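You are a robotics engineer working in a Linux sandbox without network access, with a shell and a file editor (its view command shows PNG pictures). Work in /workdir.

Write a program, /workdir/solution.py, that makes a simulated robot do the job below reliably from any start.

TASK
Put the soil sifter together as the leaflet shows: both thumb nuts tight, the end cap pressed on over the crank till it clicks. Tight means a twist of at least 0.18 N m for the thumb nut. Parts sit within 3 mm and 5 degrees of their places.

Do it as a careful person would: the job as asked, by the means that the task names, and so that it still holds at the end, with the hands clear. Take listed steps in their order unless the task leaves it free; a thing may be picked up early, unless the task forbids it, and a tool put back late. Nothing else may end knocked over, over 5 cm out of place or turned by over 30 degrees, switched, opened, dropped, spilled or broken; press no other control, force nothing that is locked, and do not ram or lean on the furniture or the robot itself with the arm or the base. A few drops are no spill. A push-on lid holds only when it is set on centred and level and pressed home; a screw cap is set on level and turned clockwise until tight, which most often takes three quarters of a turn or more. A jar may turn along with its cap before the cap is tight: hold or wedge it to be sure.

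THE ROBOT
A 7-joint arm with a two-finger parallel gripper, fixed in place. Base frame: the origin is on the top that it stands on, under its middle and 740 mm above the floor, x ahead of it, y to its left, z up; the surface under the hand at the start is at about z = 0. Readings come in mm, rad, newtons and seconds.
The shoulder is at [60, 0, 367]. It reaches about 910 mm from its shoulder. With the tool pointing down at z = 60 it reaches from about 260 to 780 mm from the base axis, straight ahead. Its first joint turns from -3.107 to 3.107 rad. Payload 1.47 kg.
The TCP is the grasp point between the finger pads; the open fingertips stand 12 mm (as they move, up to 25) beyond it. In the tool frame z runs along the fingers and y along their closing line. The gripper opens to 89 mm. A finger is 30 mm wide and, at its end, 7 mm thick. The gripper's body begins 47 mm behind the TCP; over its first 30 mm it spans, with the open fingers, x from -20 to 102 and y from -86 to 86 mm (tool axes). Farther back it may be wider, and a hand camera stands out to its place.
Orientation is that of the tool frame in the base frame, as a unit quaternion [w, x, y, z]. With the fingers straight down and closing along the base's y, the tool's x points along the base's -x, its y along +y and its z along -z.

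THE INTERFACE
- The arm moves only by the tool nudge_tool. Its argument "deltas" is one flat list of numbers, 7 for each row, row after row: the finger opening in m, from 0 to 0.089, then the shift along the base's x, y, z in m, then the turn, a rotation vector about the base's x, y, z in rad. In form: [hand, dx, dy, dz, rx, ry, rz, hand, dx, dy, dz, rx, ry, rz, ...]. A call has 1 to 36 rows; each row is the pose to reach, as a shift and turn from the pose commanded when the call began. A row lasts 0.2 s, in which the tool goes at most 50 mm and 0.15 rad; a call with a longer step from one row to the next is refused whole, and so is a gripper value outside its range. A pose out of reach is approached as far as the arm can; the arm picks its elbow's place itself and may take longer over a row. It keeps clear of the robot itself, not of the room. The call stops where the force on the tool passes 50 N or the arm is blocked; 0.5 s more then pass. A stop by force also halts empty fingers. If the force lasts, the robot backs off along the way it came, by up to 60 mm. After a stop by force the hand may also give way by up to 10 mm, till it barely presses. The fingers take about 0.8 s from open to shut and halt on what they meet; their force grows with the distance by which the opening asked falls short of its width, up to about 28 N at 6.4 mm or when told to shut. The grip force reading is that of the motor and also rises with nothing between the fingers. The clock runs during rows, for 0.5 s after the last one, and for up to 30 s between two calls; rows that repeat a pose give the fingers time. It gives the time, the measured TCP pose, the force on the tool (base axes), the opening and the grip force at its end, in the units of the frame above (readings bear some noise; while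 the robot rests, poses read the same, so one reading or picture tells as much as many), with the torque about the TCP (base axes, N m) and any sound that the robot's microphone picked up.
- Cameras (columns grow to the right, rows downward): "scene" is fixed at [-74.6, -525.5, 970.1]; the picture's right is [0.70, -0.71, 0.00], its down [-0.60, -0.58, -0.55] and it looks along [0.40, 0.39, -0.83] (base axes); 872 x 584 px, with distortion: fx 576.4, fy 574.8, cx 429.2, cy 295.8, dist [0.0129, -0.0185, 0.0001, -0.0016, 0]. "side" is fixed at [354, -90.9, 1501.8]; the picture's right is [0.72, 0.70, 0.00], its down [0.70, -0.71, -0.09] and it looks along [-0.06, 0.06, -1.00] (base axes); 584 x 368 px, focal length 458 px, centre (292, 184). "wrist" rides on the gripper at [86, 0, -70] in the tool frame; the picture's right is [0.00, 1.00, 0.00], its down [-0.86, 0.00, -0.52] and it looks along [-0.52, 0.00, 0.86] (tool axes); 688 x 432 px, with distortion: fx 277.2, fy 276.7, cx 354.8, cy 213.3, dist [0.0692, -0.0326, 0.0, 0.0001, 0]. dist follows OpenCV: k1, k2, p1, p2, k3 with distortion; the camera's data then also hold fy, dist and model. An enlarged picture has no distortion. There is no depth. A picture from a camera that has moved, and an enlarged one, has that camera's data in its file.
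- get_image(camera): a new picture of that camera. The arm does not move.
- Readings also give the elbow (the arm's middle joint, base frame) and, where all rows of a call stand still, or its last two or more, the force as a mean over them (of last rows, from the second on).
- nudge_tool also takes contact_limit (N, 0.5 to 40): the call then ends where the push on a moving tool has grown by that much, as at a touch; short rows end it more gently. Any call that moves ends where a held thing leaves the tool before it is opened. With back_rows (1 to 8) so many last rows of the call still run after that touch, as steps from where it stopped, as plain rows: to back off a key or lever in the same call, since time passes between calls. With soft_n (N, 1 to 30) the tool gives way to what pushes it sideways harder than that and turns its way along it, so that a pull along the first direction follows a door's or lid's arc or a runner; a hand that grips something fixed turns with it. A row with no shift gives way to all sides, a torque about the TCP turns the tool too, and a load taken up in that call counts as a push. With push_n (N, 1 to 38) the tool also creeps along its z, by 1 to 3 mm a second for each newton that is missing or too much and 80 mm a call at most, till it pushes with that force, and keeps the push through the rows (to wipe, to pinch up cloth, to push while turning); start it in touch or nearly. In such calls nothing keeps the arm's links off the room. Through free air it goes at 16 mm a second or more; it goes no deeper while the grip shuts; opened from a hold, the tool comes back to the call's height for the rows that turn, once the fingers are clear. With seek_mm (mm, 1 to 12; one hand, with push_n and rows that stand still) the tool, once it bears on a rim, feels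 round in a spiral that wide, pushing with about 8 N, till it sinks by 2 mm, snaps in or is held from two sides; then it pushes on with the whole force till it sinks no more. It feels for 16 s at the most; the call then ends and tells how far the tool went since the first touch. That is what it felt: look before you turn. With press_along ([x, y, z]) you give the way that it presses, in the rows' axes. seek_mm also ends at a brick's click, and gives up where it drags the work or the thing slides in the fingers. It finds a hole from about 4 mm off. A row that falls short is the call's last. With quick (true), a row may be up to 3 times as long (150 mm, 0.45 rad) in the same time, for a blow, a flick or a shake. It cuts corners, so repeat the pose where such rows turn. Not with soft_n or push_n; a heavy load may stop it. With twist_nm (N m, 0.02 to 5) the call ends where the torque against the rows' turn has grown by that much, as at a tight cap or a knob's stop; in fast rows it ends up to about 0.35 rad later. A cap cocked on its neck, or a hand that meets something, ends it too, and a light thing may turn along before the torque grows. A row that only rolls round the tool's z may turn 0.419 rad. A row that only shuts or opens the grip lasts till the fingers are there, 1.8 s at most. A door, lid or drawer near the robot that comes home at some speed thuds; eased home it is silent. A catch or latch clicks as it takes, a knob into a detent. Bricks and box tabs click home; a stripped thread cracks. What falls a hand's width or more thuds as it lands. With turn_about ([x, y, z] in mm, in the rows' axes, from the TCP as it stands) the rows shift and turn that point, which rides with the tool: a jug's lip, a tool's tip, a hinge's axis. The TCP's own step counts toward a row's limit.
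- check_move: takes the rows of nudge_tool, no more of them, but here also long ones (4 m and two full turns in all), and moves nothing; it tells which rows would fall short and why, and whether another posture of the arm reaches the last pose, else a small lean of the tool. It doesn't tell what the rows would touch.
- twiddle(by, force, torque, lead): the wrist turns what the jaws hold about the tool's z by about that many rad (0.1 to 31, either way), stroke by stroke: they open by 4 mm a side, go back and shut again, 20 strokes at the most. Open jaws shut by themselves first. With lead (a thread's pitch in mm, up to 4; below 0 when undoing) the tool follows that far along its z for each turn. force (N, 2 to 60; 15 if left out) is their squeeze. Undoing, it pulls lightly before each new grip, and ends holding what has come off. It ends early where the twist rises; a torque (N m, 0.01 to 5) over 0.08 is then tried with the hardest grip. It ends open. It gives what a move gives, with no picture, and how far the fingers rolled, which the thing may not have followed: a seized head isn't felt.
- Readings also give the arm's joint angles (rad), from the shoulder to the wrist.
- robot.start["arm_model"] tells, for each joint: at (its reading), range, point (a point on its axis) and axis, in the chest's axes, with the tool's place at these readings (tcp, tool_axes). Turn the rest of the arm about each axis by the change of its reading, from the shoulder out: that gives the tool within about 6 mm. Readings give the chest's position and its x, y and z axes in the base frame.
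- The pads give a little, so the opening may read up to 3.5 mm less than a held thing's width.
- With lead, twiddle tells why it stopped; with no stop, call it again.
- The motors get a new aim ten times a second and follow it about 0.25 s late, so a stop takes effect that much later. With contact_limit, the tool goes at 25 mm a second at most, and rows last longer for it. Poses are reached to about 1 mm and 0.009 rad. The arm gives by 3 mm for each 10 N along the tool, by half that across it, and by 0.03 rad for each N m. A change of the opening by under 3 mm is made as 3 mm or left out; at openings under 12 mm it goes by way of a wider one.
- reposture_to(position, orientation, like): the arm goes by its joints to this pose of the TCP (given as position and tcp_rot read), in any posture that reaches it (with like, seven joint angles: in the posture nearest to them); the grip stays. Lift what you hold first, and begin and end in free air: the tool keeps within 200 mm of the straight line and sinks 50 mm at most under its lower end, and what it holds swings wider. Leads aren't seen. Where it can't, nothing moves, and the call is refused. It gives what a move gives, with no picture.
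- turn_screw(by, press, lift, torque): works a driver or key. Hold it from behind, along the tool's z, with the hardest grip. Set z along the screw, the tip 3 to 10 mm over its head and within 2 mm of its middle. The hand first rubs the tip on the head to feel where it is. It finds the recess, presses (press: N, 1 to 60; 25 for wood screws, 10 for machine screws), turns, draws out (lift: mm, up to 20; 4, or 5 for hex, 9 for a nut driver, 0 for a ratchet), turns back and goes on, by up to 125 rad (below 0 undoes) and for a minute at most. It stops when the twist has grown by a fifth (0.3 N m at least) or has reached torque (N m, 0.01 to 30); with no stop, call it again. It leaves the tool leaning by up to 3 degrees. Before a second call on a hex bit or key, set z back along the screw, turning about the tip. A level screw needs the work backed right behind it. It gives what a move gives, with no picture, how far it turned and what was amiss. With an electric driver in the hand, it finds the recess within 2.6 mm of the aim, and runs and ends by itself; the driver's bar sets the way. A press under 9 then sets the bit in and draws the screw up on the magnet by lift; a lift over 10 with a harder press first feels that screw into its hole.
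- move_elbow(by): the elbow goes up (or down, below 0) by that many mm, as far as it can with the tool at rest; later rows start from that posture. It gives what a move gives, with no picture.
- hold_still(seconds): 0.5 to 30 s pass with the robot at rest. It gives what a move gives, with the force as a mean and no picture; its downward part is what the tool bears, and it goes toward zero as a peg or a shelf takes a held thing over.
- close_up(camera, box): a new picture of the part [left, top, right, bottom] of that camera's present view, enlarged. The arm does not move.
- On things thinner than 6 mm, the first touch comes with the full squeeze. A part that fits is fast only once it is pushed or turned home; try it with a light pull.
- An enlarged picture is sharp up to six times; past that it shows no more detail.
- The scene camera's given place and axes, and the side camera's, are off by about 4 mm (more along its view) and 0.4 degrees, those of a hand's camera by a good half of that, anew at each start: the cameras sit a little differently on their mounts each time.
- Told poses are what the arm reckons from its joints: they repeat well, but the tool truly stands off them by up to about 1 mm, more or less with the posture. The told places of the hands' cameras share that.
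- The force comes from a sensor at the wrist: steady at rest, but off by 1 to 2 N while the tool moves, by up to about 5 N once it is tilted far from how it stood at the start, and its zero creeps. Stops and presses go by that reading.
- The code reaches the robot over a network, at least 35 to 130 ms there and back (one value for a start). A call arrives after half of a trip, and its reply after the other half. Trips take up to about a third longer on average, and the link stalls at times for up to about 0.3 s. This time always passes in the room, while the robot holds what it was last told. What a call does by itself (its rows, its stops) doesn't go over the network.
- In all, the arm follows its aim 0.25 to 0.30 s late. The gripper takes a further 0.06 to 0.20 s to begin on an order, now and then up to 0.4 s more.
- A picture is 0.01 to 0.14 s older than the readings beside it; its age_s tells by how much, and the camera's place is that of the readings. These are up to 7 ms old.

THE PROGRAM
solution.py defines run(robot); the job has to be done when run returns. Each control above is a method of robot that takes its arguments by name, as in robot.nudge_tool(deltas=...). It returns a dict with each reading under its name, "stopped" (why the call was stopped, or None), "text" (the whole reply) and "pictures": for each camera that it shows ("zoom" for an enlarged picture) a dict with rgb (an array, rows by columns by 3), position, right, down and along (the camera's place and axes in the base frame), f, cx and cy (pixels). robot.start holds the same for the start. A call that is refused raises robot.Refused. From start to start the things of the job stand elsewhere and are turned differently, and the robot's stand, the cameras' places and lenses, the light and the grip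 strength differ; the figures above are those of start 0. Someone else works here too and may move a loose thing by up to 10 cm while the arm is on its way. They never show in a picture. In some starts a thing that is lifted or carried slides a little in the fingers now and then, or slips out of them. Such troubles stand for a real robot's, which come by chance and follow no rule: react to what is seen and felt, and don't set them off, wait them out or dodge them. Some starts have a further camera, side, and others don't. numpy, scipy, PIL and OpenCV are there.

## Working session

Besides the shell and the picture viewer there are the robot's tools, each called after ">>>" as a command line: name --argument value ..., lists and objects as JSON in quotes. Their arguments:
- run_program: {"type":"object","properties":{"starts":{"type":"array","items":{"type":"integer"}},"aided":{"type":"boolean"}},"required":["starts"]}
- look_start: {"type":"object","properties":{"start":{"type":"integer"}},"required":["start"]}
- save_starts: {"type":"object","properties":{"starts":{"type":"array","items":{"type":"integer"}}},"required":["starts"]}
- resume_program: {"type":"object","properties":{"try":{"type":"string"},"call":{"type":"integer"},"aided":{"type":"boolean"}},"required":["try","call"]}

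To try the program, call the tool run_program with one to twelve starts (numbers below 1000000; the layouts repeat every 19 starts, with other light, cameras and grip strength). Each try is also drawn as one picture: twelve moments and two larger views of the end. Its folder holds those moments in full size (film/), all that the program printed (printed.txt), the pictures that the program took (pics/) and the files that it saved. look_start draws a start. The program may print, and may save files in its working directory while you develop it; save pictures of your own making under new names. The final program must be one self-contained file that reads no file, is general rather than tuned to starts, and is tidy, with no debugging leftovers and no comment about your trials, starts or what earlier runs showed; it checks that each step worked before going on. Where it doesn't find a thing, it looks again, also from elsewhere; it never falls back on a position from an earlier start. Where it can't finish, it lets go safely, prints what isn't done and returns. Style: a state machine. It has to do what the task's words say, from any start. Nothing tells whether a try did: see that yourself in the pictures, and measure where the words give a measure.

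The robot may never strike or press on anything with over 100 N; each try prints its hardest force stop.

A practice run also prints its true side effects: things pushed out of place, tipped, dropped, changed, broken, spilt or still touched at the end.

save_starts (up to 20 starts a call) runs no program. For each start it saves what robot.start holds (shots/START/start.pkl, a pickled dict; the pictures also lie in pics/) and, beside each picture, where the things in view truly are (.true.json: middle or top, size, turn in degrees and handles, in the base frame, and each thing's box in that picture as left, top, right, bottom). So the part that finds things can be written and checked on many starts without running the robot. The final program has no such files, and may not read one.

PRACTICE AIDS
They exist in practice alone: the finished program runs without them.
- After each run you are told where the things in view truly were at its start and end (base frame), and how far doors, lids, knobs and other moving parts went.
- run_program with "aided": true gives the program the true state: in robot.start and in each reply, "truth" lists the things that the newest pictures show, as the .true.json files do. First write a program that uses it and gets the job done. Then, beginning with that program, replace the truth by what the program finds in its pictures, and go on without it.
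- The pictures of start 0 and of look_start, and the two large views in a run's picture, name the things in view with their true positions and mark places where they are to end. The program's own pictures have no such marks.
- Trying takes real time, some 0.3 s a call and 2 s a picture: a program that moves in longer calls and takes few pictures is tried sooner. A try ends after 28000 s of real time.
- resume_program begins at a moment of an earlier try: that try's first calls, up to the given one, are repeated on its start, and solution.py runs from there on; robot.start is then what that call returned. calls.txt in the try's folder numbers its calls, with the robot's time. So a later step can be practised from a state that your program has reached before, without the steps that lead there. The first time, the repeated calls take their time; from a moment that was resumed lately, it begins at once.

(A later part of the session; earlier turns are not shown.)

View /tmp/m0.png

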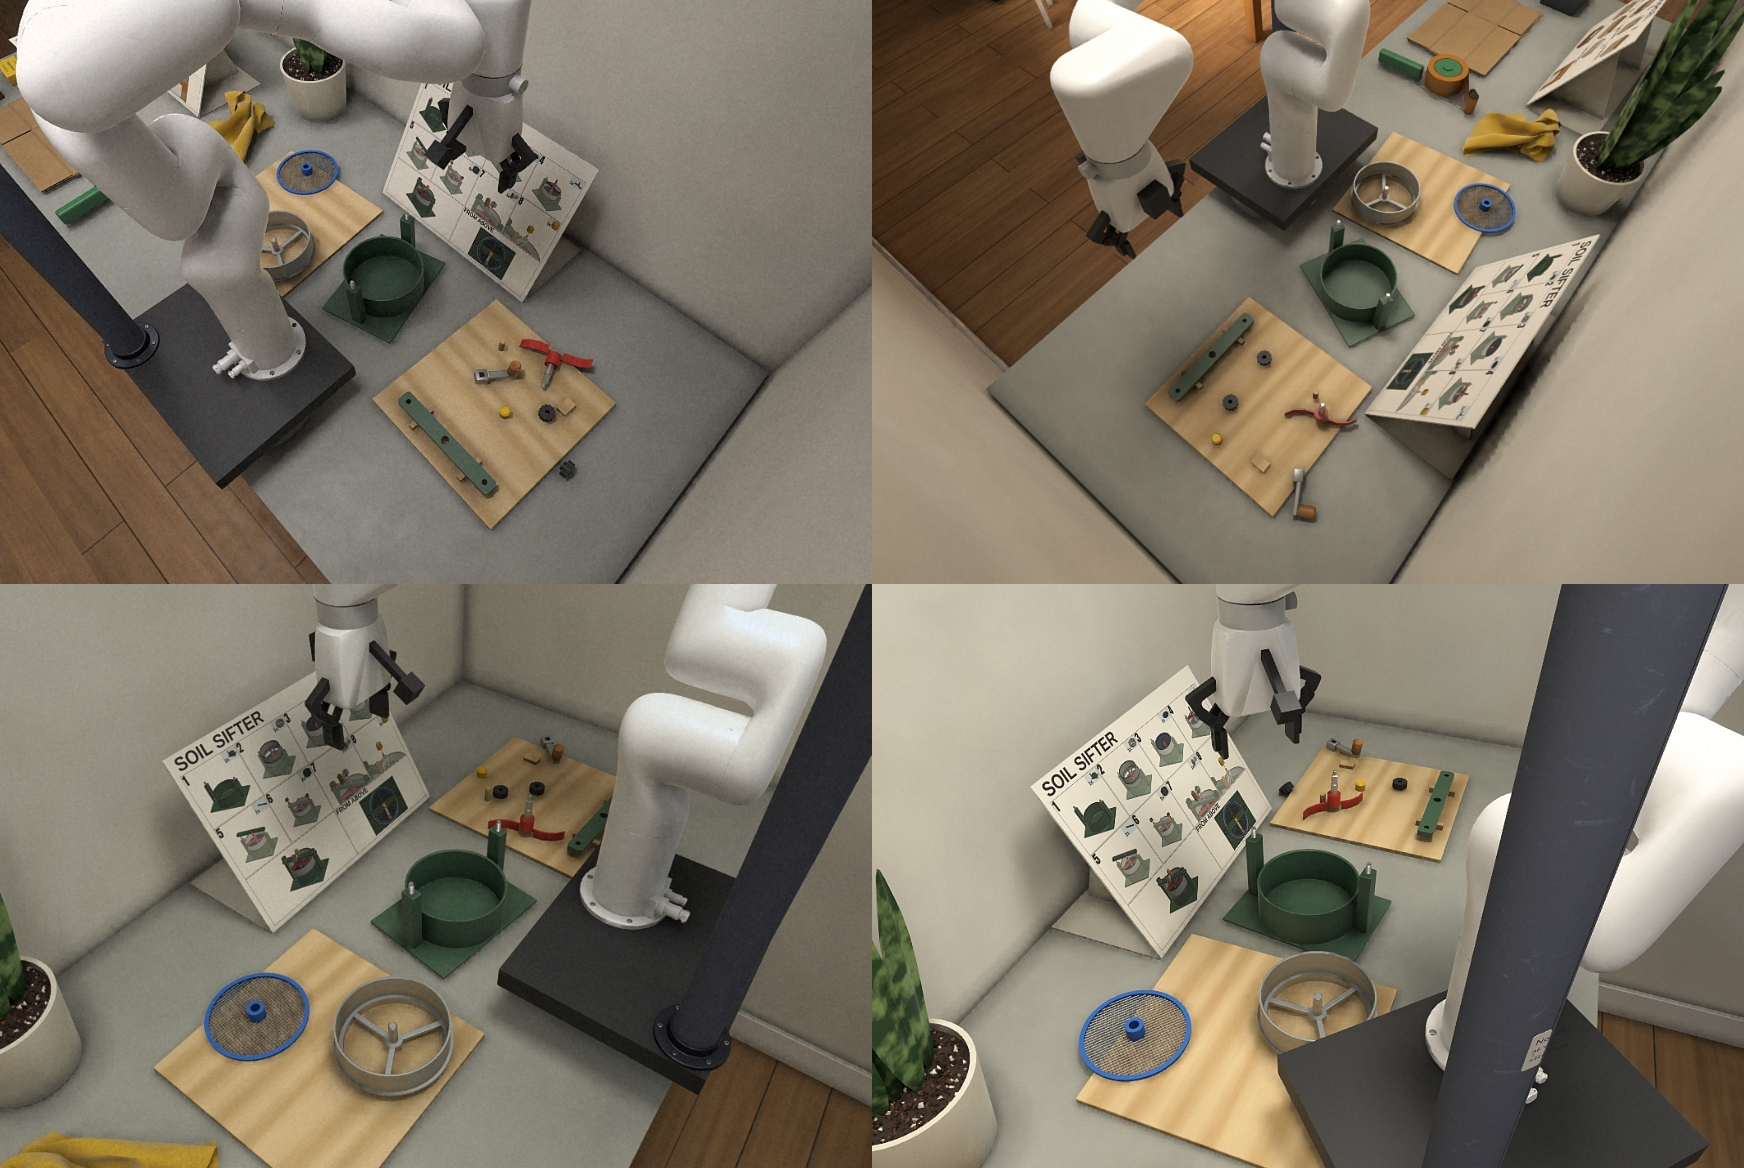

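View /tmp/m1.png

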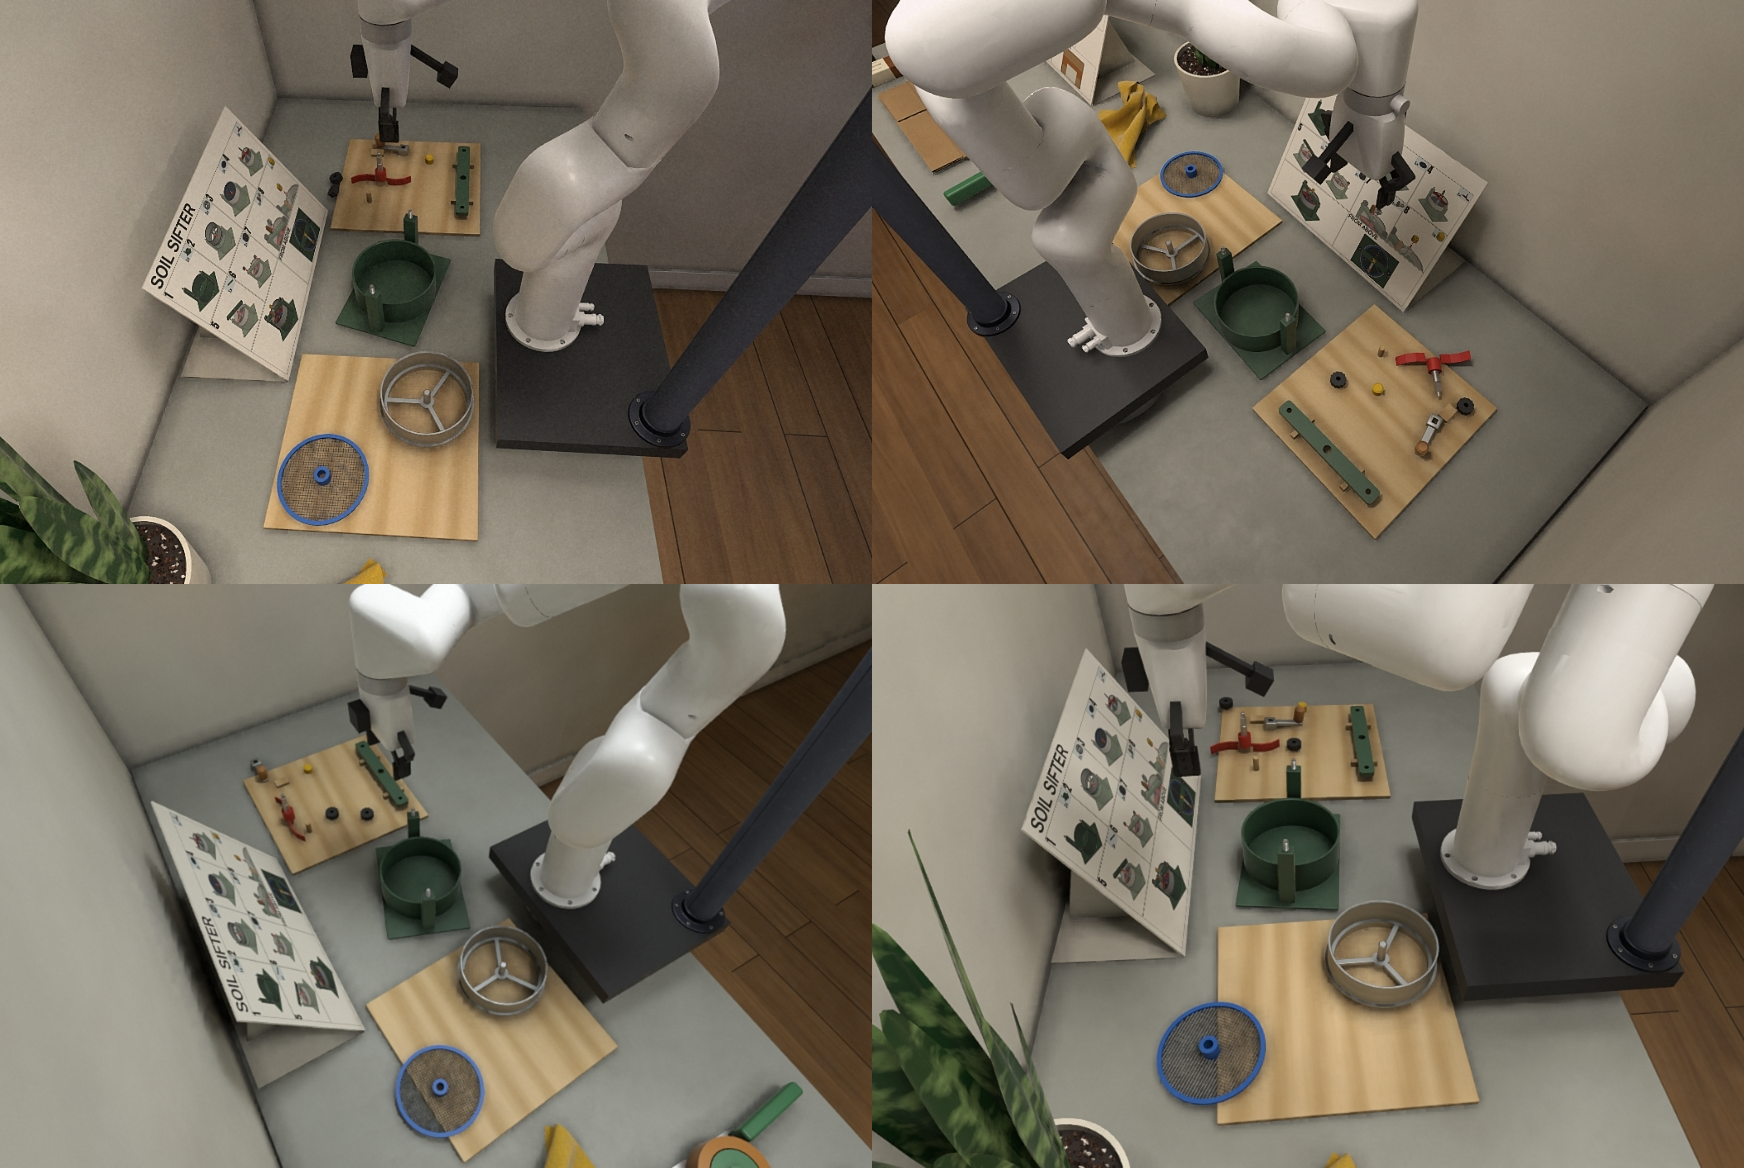

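```bash
mkdir -p /workdir/dev; cd /workdir; cat > dev/base.py <<'EOF'
import math, time, pickle
import numpy as np, cv2
from scipy.spatial.transform import Rotation as Rot

def q2R(q): return Rot.from_quat([q[1],q[2],q[3],q[0]]).as_matrix()
def R2q(R):
    x,y,z,w=Rot.from_matrix(R).as_quat(); return [w,x,y,z]
def Rz(a): return Rot.from_rotvec([0,0,a]).as_matrix()
def Ry(a): return Rot.from_rotvec([0,a,0]).as_matrix()
def Rx(a): return Rot.from_rotvec([a,0,0]).as_matrix()
DOWN=np.diag([-1.,1,-1])
class A:
    def __init__(s,robot):
        s.r=robot; s.last=robot.start
        s.p=np.array(robot.start['position'],float); s.R=q2R(robot.start['tcp_rot']); s.g=0.089
    def go(s,p=None,R=None,g=None,step=40,rstep=0.14,hold=0,**kw):
        p=s.p if p is None else np.array(p,float); R=s.R if R is None else R
        if g is not None: s.g=g/1000
        while True:
            d=p-s.p; rv=Rot.from_matrix(R@s.R.T).as_rotvec()
            n=max(1,math.ceil(np.linalg.norm(d)/step),math.ceil(np.linalg.norm(rv)/rstep))
            m=min(n,36-hold); rows=[]
            for i in list(range(1,m+1))+[m]*hold: rows+=[s.g,*(d*i/n/1000),*(rv*i/n)]
            s.last=s.r.nudge_tool(deltas=[float(v) for v in rows],**kw)
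            if s.last['stopped']:
                print('STOP',s.last['stopped']); s.p=np.array(s.last['position'],float); s.R=q2R(s.last['tcp_rot']); return s.last
            s.p=s.p+d*m/n; s.R=Rot.from_rotvec(rv*m/n).as_matrix()@s.R
            if m==n: return s.last
CAMP=np.array([86,0,-70.]); CAMA=np.array([-0.5168,0,0.8561])
def look_pose(target,dist,yaw,pitch):
    R=Rz(yaw)@Ry(pitch)@DOWN
    cam=np.array(target,float)-dist*(R@CAMA)
    return cam-R@CAMP,R
EOF
cat > dev/ex1.py <<'EOF'
def run(robot):
    a=A(robot)
    print(robot.start.keys())
    r=a.go([400,-12,300],DOWN)
    print(r['text'], r.keys(), r['pictures'].keys())
    p,R=look_pose([590,-12,133],300,0,-0.35)
    r=a.go(p,R); print(r['text'])
    r=robot.get_image(camera='wrist'); print(r['text'], r.keys())
    for j in range(3):
        for i in range(4):
            r=robot.close_up(camera='wrist',box=[140+i*105,60+j*100,140+i*105+140,60+j*100+110])
    print(r['text'],{k:(v if k!='rgb' else v.shape) for k,v in r['pictures']['zoom'].items()})
    a.go([350,0,300],DOWN)
EOF
cat dev/base.py dev/ex1.py > solution.py
```

```text
(no output)
```

>>> run_program --starts '[0]' --aided true

```text
start 0: the program ran to its end; ended at 6 s after 16 calls; force stops 0; side effects: none; picture: runs/002_start0/film.png
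truly, at the start (base frame, mm): sifter stand middle [327.0, 6.0, 68.0], turned 15.0 degrees; sifter drum middle [223.0, 224.0, 35.0], turned -85.0 degrees; blue mesh middle [416.0, 366.0, 19.0], turned 81.0 degrees; red paddle middle [406.0, -353.0, 21.0], turned -69.0 degrees; green bridge middle [171.0, -312.0, 26.0], turned -93.0 degrees; crank middle [330.0, -292.0, 30.0], turned -37.0 degrees; thumb nut middle [334.0, -403.0, 17.0], turned 123.0 degrees; thumb nut middle [282.0, -485.0, 14.0], turned 2.0 degrees; yellow end cap middle [285.0, -349.0, 17.0], turned 48.0 degrees; sifter leaflet middle [590.0, -12.0, 133.0], turned -91.0 degrees; right sifter parts board middle [291.0, -319.0, 19.0], turned -93.0 degrees
truly, at the end (base frame, mm): sifter stand middle [327.0, 6.0, 68.0], turned 15.0 degrees; sifter drum middle [223.0, 224.0, 35.0], turned -85.0 degrees; blue mesh middle [416.0, 366.0, 19.0], turned 81.0 degrees; red paddle middle [406.0, -353.0, 21.0], turned -69.0 degrees; green bridge middle [171.0, -312.0, 26.0], turned -93.0 degrees; crank middle [330.0, -292.0, 30.0], turned -37.0 degrees; thumb nut middle [334.0, -403.0, 17.0], turned 123.0 degrees; thumb nut middle [282.0, -485.0, 14.0], turned 2.0 degrees; yellow end cap middle [285.0, -349.0, 17.0], turned 48.0 degrees; sifter leaflet middle [590.0, -12.0, 133.0], turned -91.0 degrees; left sifter parts board middle [290.0, 292.0, 5.0], turned -85.0 degrees; right sifter parts board middle [291.0, -319.0, 19.0], turned -93.0 degrees
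dict_keys(['stopped', 'text', 't', 'position', 'tcp_rot', 'ft_force', 'wrist_torque', 'opening', 'grasp_force', 'joint angles', 'elbow', 'chest position', 'chest axes', 'truth', 'pictures', 'arm_model'])
t: 1.4
position: [400.0, -11.7, 300.5]
tcp_rot: [0.0, 0.0, 1.0, -0.002]
ft_force: [-0.1, -0.2, 0.1]
wrist_torque: [0.04, -0.02, -0.01]
opening: 89.0
grasp_force: 0.1
joint angles: [-0.646, -0.492, 0.562, 2.515, 0.288, 1.07, 2.862]
elbow: [-1.9, 82.0, 646.2]
joints allow a turn about the tool's z of: [0.873, -6.283]
chest position: [0.0, -0.2, 367.0]
chest axes: [[1.0, 0.0, 0.0], [0.0, 1.0, 0.0], [0.0, 0.0, 1.0]] dict_keys(['stopped', 'text', 't', 'position', 'tcp_rot', 'ft_force', 'wrist_torque', 'opening', 'grasp_force', 'joint angles', 'elbow', "joints allow a turn about the tool's z of", 'chest position', 'chest axes', 'truth', 'pictures']) dict_keys([])
t: 2.6
position: [460.6, -12.1, 284.6]
tcp_rot: [0.174, 0.001, 0.985, -0.001]
ft_force: [0.3, 0.0, 0.1]
wrist_torque: [0.01, 0.04, 0.01]
opening: 89.0
grasp_force: 0.0
joint angles: [-0.576, -0.454, 0.567, 2.663, 0.466, 0.559, 2.768]
elbow: [1.1, 71.9, 650.0]
joints allow a turn about the tool's z of: [0.698, -6.283]
chest position: [0.0, -0.2, 367.0]
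chest axes: [[1.0, 0.0, 0.0], [0.0, 1.0, 0.0], [0.0, 0.0, 1.0]]
taken dict_keys(['stopped', 'text', 'taken', 'truth', 'pictures'])
4.01 times; it has an f, cx and cy of its own {'position': array([356.7, -12.1, 320.5]), 'right': array([ 3.e-04,  1.e+00, -7.e-04]), 'down': array([6.262e-01, 3.000e-04, 7.797e-01]), 'along': array([ 7.797e-01, -7.000e-04, -6.262e-01]), 'f': 1111.5, 'cx': -318.3, 'cy': -181.7, 'age_s': 0.039, 'rgb': (433, 688, 3)}
```

```bash
cd /workdir; ls -R runs/002_start0 | head -70; cat runs/002_start0/calls.txt | cut -c1-200
```

```text
runs/002_start0:
calls.txt
film
film.png
pics
printed.txt
solution.py

runs/002_start0/film:
00_0s.png
01_0s.png
02_0s.png
03_6s.png
04_6s.png
05_6s.png
06_6s.png
07_6s.png
08_6s.png
09_6s.png
10_6s.png
11_6s.png

runs/002_start0/pics:
000_scene.json
000_scene.png
000_side.json
000_side.png
000_wrist.json
000_wrist.png
003_wrist.json
003_wrist.png
004_zoom.json
004_zoom.png
005_zoom.json
005_zoom.png
006_zoom.json
006_zoom.png
007_zoom.json
007_zoom.png
008_zoom.json
008_zoom.png
009_zoom.json
009_zoom.png
010_zoom.json
010_zoom.png
011_zoom.json
011_zoom.png
012_zoom.json
012_zoom.png
013_zoom.json
013_zoom.png
014_zoom.json
014_zoom.png
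015_zoom.json
015_zoom.png
1 1.4 s nudge_tool
2 2.6 s nudge_tool
3 2.7 s get_image
4 2.8 s close_up
5 2.8 s close_up
6 2.9 s close_up
7 3.0 s close_up
8 3.1 s close_up
9 3.2 s close_up
10 3.2 s close_up
11 3.3 s close_up
12 3.4 s close_up
13 3.5 s close_up
14 3.5 s close_up
15 3.6 s close_up
16 5.7 s nudge_tool
```

```bash
cd /workdir; cat > dev/mont.py <<'EOF'
import sys,cv2,numpy as np
def mont(files,out,cols,scale=1.0):
    ims=[cv2.imread(f) if isinstance(f,str) else f for f in files]
    h=max(i.shape[0] for i in ims); w=max(i.shape[1] for i in ims)
    rows=(len(ims)+cols-1)//cols
    M=np.zeros((rows*h,cols*w,3),np.uint8)
    for k,i in enumerate(ims):
        y,x=(k//cols)*h,(k%cols)*w
        M[y:y+i.shape[0],x:x+i.shape[1]]=i
        if isinstance(files[k],str): cv2.putText(M,files[k].split('/')[-1][:-4],(x+4,y+16),0,0.55,(0,255,255),1,cv2.LINE_AA)
    if scale!=1: M=cv2.resize(M,None,fx=scale,fy=scale,interpolation=cv2.INTER_AREA)
    cv2.imwrite(out,M)
if __name__=='__main__':
    mont(sys.argv[4:],sys.argv[1],int(sys.argv[2]),float(sys.argv[3]))
EOF
python3 - <<'EOF'
import cv2,glob,sys
sys.path.insert(0,'dev')
from mont import mont
f=sorted(glob.glob('runs/002_start0/pics/*zoom.png'))
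mont([cv2.imread(x)[::-1,::-1] for x in f[::-1]],'/tmp/a.png',4,0.7)
EOF
```

```text
(no output)
```

View /tmp/a.png

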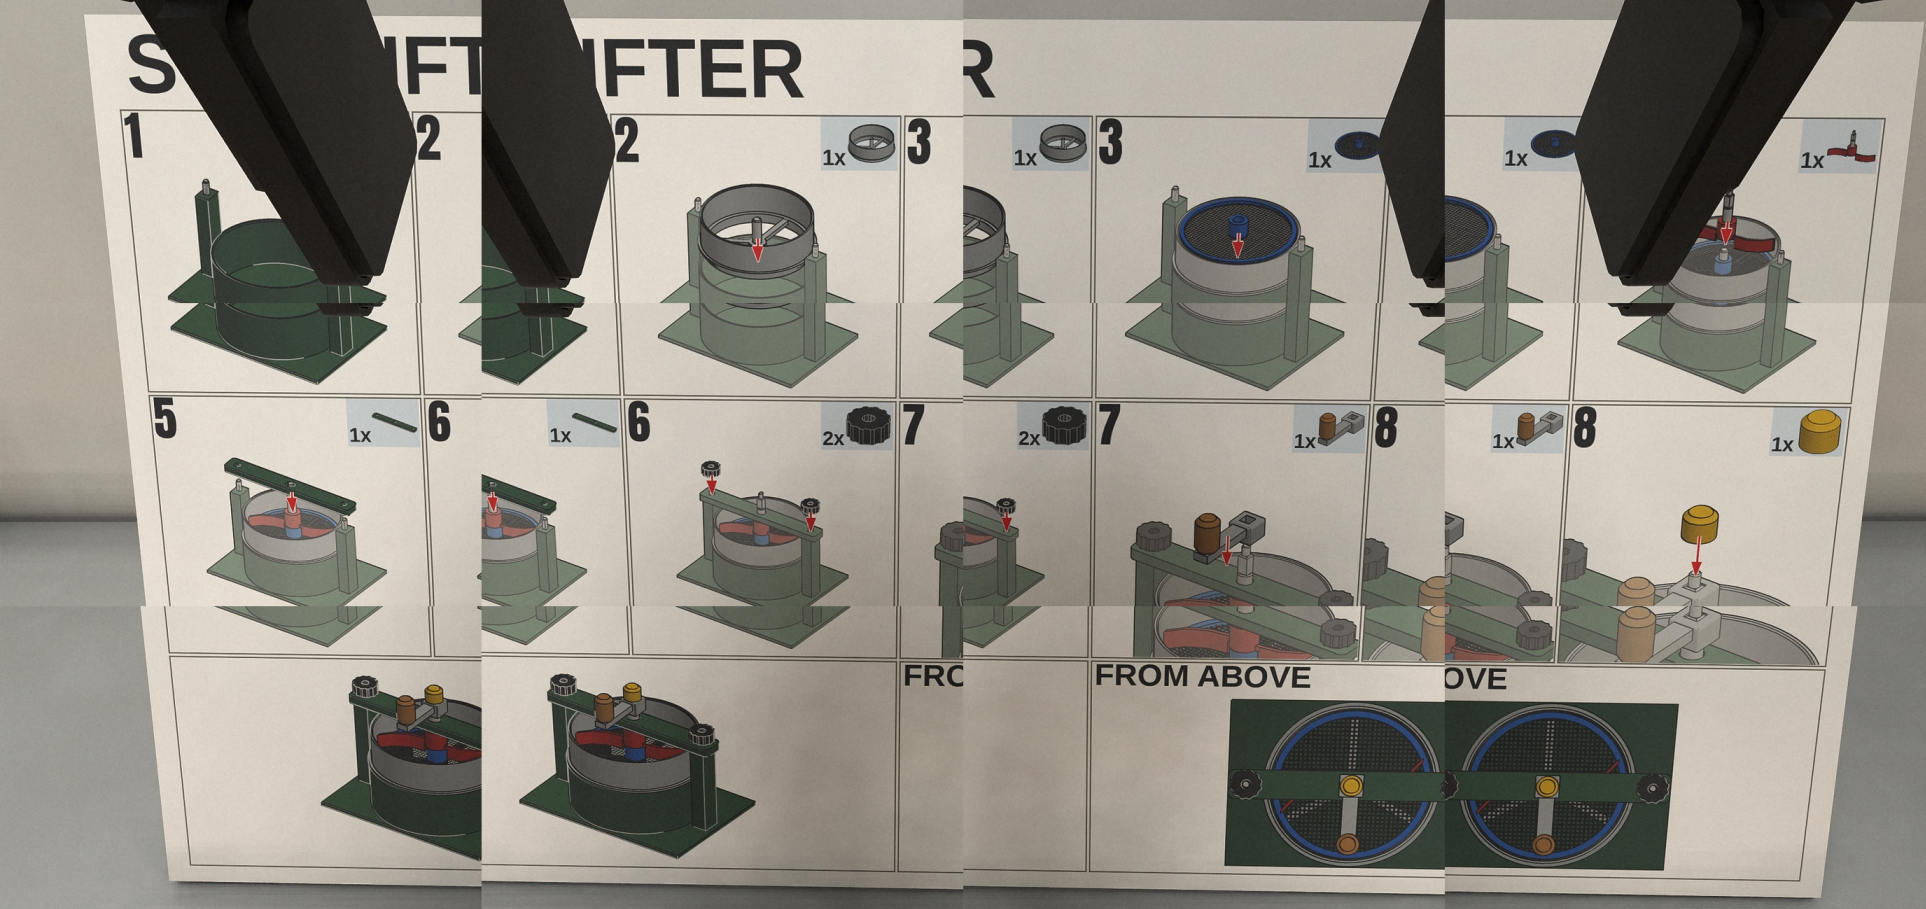

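```bash
cd /workdir; cat >> dev/base.py <<'EOF'
def project(cam,P):
    d=np.atleast_2d(P)-cam['position']
    z=d@cam['along']; x=d@cam['right']/z; y=d@cam['down']/z
    if 'dist' in cam:
        k1,k2,p1,p2,k3=cam['dist']; r2=x*x+y*y; k=1+k1*r2+k2*r2*r2+k3*r2**3
        x,y=x*k+2*p1*x*y+p2*(r2+2*x*x),y*k+p1*(r2+2*y*y)+2*p2*x*y
    return np.stack([cam['f']*x+cam['cx'],cam.get('fy',cam['f'])*y+cam['cy']],1)
def wcam(a):
    w=dict(a.r.start['pictures']['wrist']); R0=q2R(a.r.start['tcp_rot']); p0=np.array(a.r.start['position'])
    T=a.R@R0.T
    w['position']=a.p+T@(w['position']-p0)
    for k in('right','down','along'): w[k]=T@w[k]
    return w
def zoom(a,P,k):
    u,v=project(wcam(a),np.array(P,float))[0]; w,h=344/k,216/k
    u=min(max(u,w),688-w); v=min(max(v,h),432-h)
    return a.r.close_up(camera='wrist',box=[float(u-w),float(v-h),float(u+w),float(v+h)])
EOF
cat > dev/ex2.py <<'EOF'
def run(robot):
    a=A(robot)
    r=a.go([400,-12,300],DOWN)
    # leaflet plane: bottom (495,0) top (685,265)
    def L(u,v): return [495+190*v*0.8,-12-u,265*v]
    for u,v in [(50,0.14),(-100,0.14),(150,0.7),(50,0.42),(150,0.42),(-50,0.7)]:
        p,R=look_pose(L(u,v),230,0,-0.3); p[2]+=30
        a.go(p,R); zoom(a,L(u,v),4)
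    a.go([380,0,330],DOWN)
    for name,P,d,k in [('stand',[327,6,70],330,2),('drum',[223,224,35],250,2.2),('mesh',[416,366,19],220,2.2)]:
        for yaw,pitch in [(0,0.54),(0,-0.2)]:
            p,R=look_pose(P,d,yaw,pitch); a.go(p,R); zoom(a,P,k); zoom(a,P,6)
    a.go([380,0,330],DOWN)
    a.go([300,-300,300],DOWN)
    for name,P,d,k in [('paddle',[406,-353,21],220,3),('crank',[330,-292,30],220,4.5),('nut',[334,-403,17],200,6),('nut',[282,-485,14],200,6),('cap',[285,-349,17],200,6),('bridge',[171,-312,26],250,2)]:
        for yaw,pitch in [(-0.8,0.54),(-0.8,-0.3),(-2,-0.3)]:
            p,R=look_pose(P,d,yaw,pitch); a.go(p,R); zoom(a,P,k)
EOF
cat dev/base.py dev/ex2.py > solution.py
```

```text
(no output)
```

>>> run_program --starts '[0]' --aided true

```text
start 0: the program ran to its end; ended at 79 s after 70 calls; force stops 0; side effects: none; picture: runs/003_start0/film.png
truly, at the start (base frame, mm): sifter stand middle [327.0, 6.0, 68.0], turned 15.0 degrees; sifter drum middle [223.0, 224.0, 35.0], turned -85.0 degrees; blue mesh middle [416.0, 366.0, 19.0], turned 81.0 degrees; red paddle middle [406.0, -353.0, 21.0], turned -69.0 degrees; green bridge middle [171.0, -312.0, 26.0], turned -93.0 degrees; crank middle [330.0, -292.0, 30.0], turned -37.0 degrees; thumb nut middle [334.0, -403.0, 17.0], turned 123.0 degrees; thumb nut middle [282.0, -485.0, 14.0], turned 2.0 degrees; yellow end cap middle [285.0, -349.0, 17.0], turned 48.0 degrees; sifter leaflet middle [590.0, -12.0, 133.0], turned -91.0 degrees; right sifter parts board middle [291.0, -319.0, 19.0], turned -93.0 degrees
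truly, at the end (base frame, mm): sifter stand middle [327.0, 6.0, 68.0], turned 15.0 degrees; sifter drum middle [223.0, 224.0, 35.0], turned -85.0 degrees; blue mesh middle [416.0, 366.0, 19.0], turned 81.0 degrees; red paddle middle [406.0, -353.0, 21.0], turned -69.0 degrees; green bridge middle [171.0, -312.0, 26.0], turned -93.0 degrees; crank middle [330.0, -292.0, 30.0], turned -37.0 degrees; thumb nut middle [334.0, -403.0, 17.0], turned 123.0 degrees; thumb nut middle [282.0, -485.0, 14.0], turned 2.0 degrees; yellow end cap middle [285.0, -349.0, 17.0], turned 48.0 degrees; right sifter parts board middle [291.0, -319.0, 19.0], turned -93.0 degrees
STOP stopped in row 10: the arm was blocked (hand on something outside); the commanded pose is now the measured one
```

```bash
cd /workdir; cat runs/003_start0/calls.txt | tr '\n' ';' | cut -c1-2500; f=($(ls runs/003_start0/pics/*zoom.png)); python3 dev/mont.py /tmp/a.png 3 0.95 ${f[@]:0:6}; python3 dev/mont.py /tmp/b.png 3 0.95 ${f[@]:6:12};  python3 dev/mont.py /tmp/c.png 3 0.95 ${f[@]:18:9}; python3 dev/mont.py /tmp/d.png 3 0.95 ${f[@]:27:9}
```

```text
1 1.4 s nudge_tool;2 2.8 s nudge_tool;3 2.9 s close_up;4 4.3 s nudge_tool;5 4.3 s close_up;6 6.6 s nudge_tool;7 6.6 s close_up;8 8.0 s nudge_tool;9 8.1 s close_up;10 9.3 s nudge_tool;11 9.4 s close_up;12 11.2 s nudge_tool;13 11.2 s close_up;14 12.7 s nudge_tool;15 14.1 s nudge_tool;16 14.1 s close_up;17 14.2 s close_up;18 16.6 s nudge_tool;19 16.7 s close_up;20 16.8 s close_up;21 18.6 s nudge_tool;22 18.6 s close_up;23 18.7 s close_up;24 21.0 s nudge_tool;25 21.0 s close_up;26 21.1 s close_up;27 23.1 s nudge_tool;28 23.1 s close_up;29 23.2 s close_up;30 25.3 s nudge_tool;31 25.4 s close_up;32 25.5 s close_up;33 29.1 s nudge_tool;34 31.3 s nudge_tool;35 35.5 s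 nudge_tool;36 35.5 s close_up;37 38.3 s nudge_tool;38 38.3 s close_up;39 41.5 s nudge_tool;40 41.6 s close_up;41 44.4 s nudge_tool;42 44.5 s close_up;43 47.1 s nudge_tool;44 47.1 s close_up;45 49.5 s nudge_tool;46 49.6 s close_up;47 53.2 s nudge_tool;48 53.3 s close_up;49 55.9 s nudge_tool;50 56.0 s close_up;51 58.5 s nudge_tool;52 58.6 s close_up;53 61.9 s nudge_tool;54 61.9 s close_up;55 63.9 s nudge_tool;56 63.9 s close_up;57 66.1 s nudge_tool;58 66.2 s close_up;59 69.0 s nudge_tool;60 69.1 s close_up;61 70.9 s nudge_tool;62 71.0 s close_up;63 73.4 s nudge_tool;64 73.4 s close_up;65 76.2 s nudge_tool;66 76.3 s close_up;67 78.2 s nudge_tool;68 78.3 s close_up;69 79.3 s nudge_tool;70 79.4 s close_up;
```

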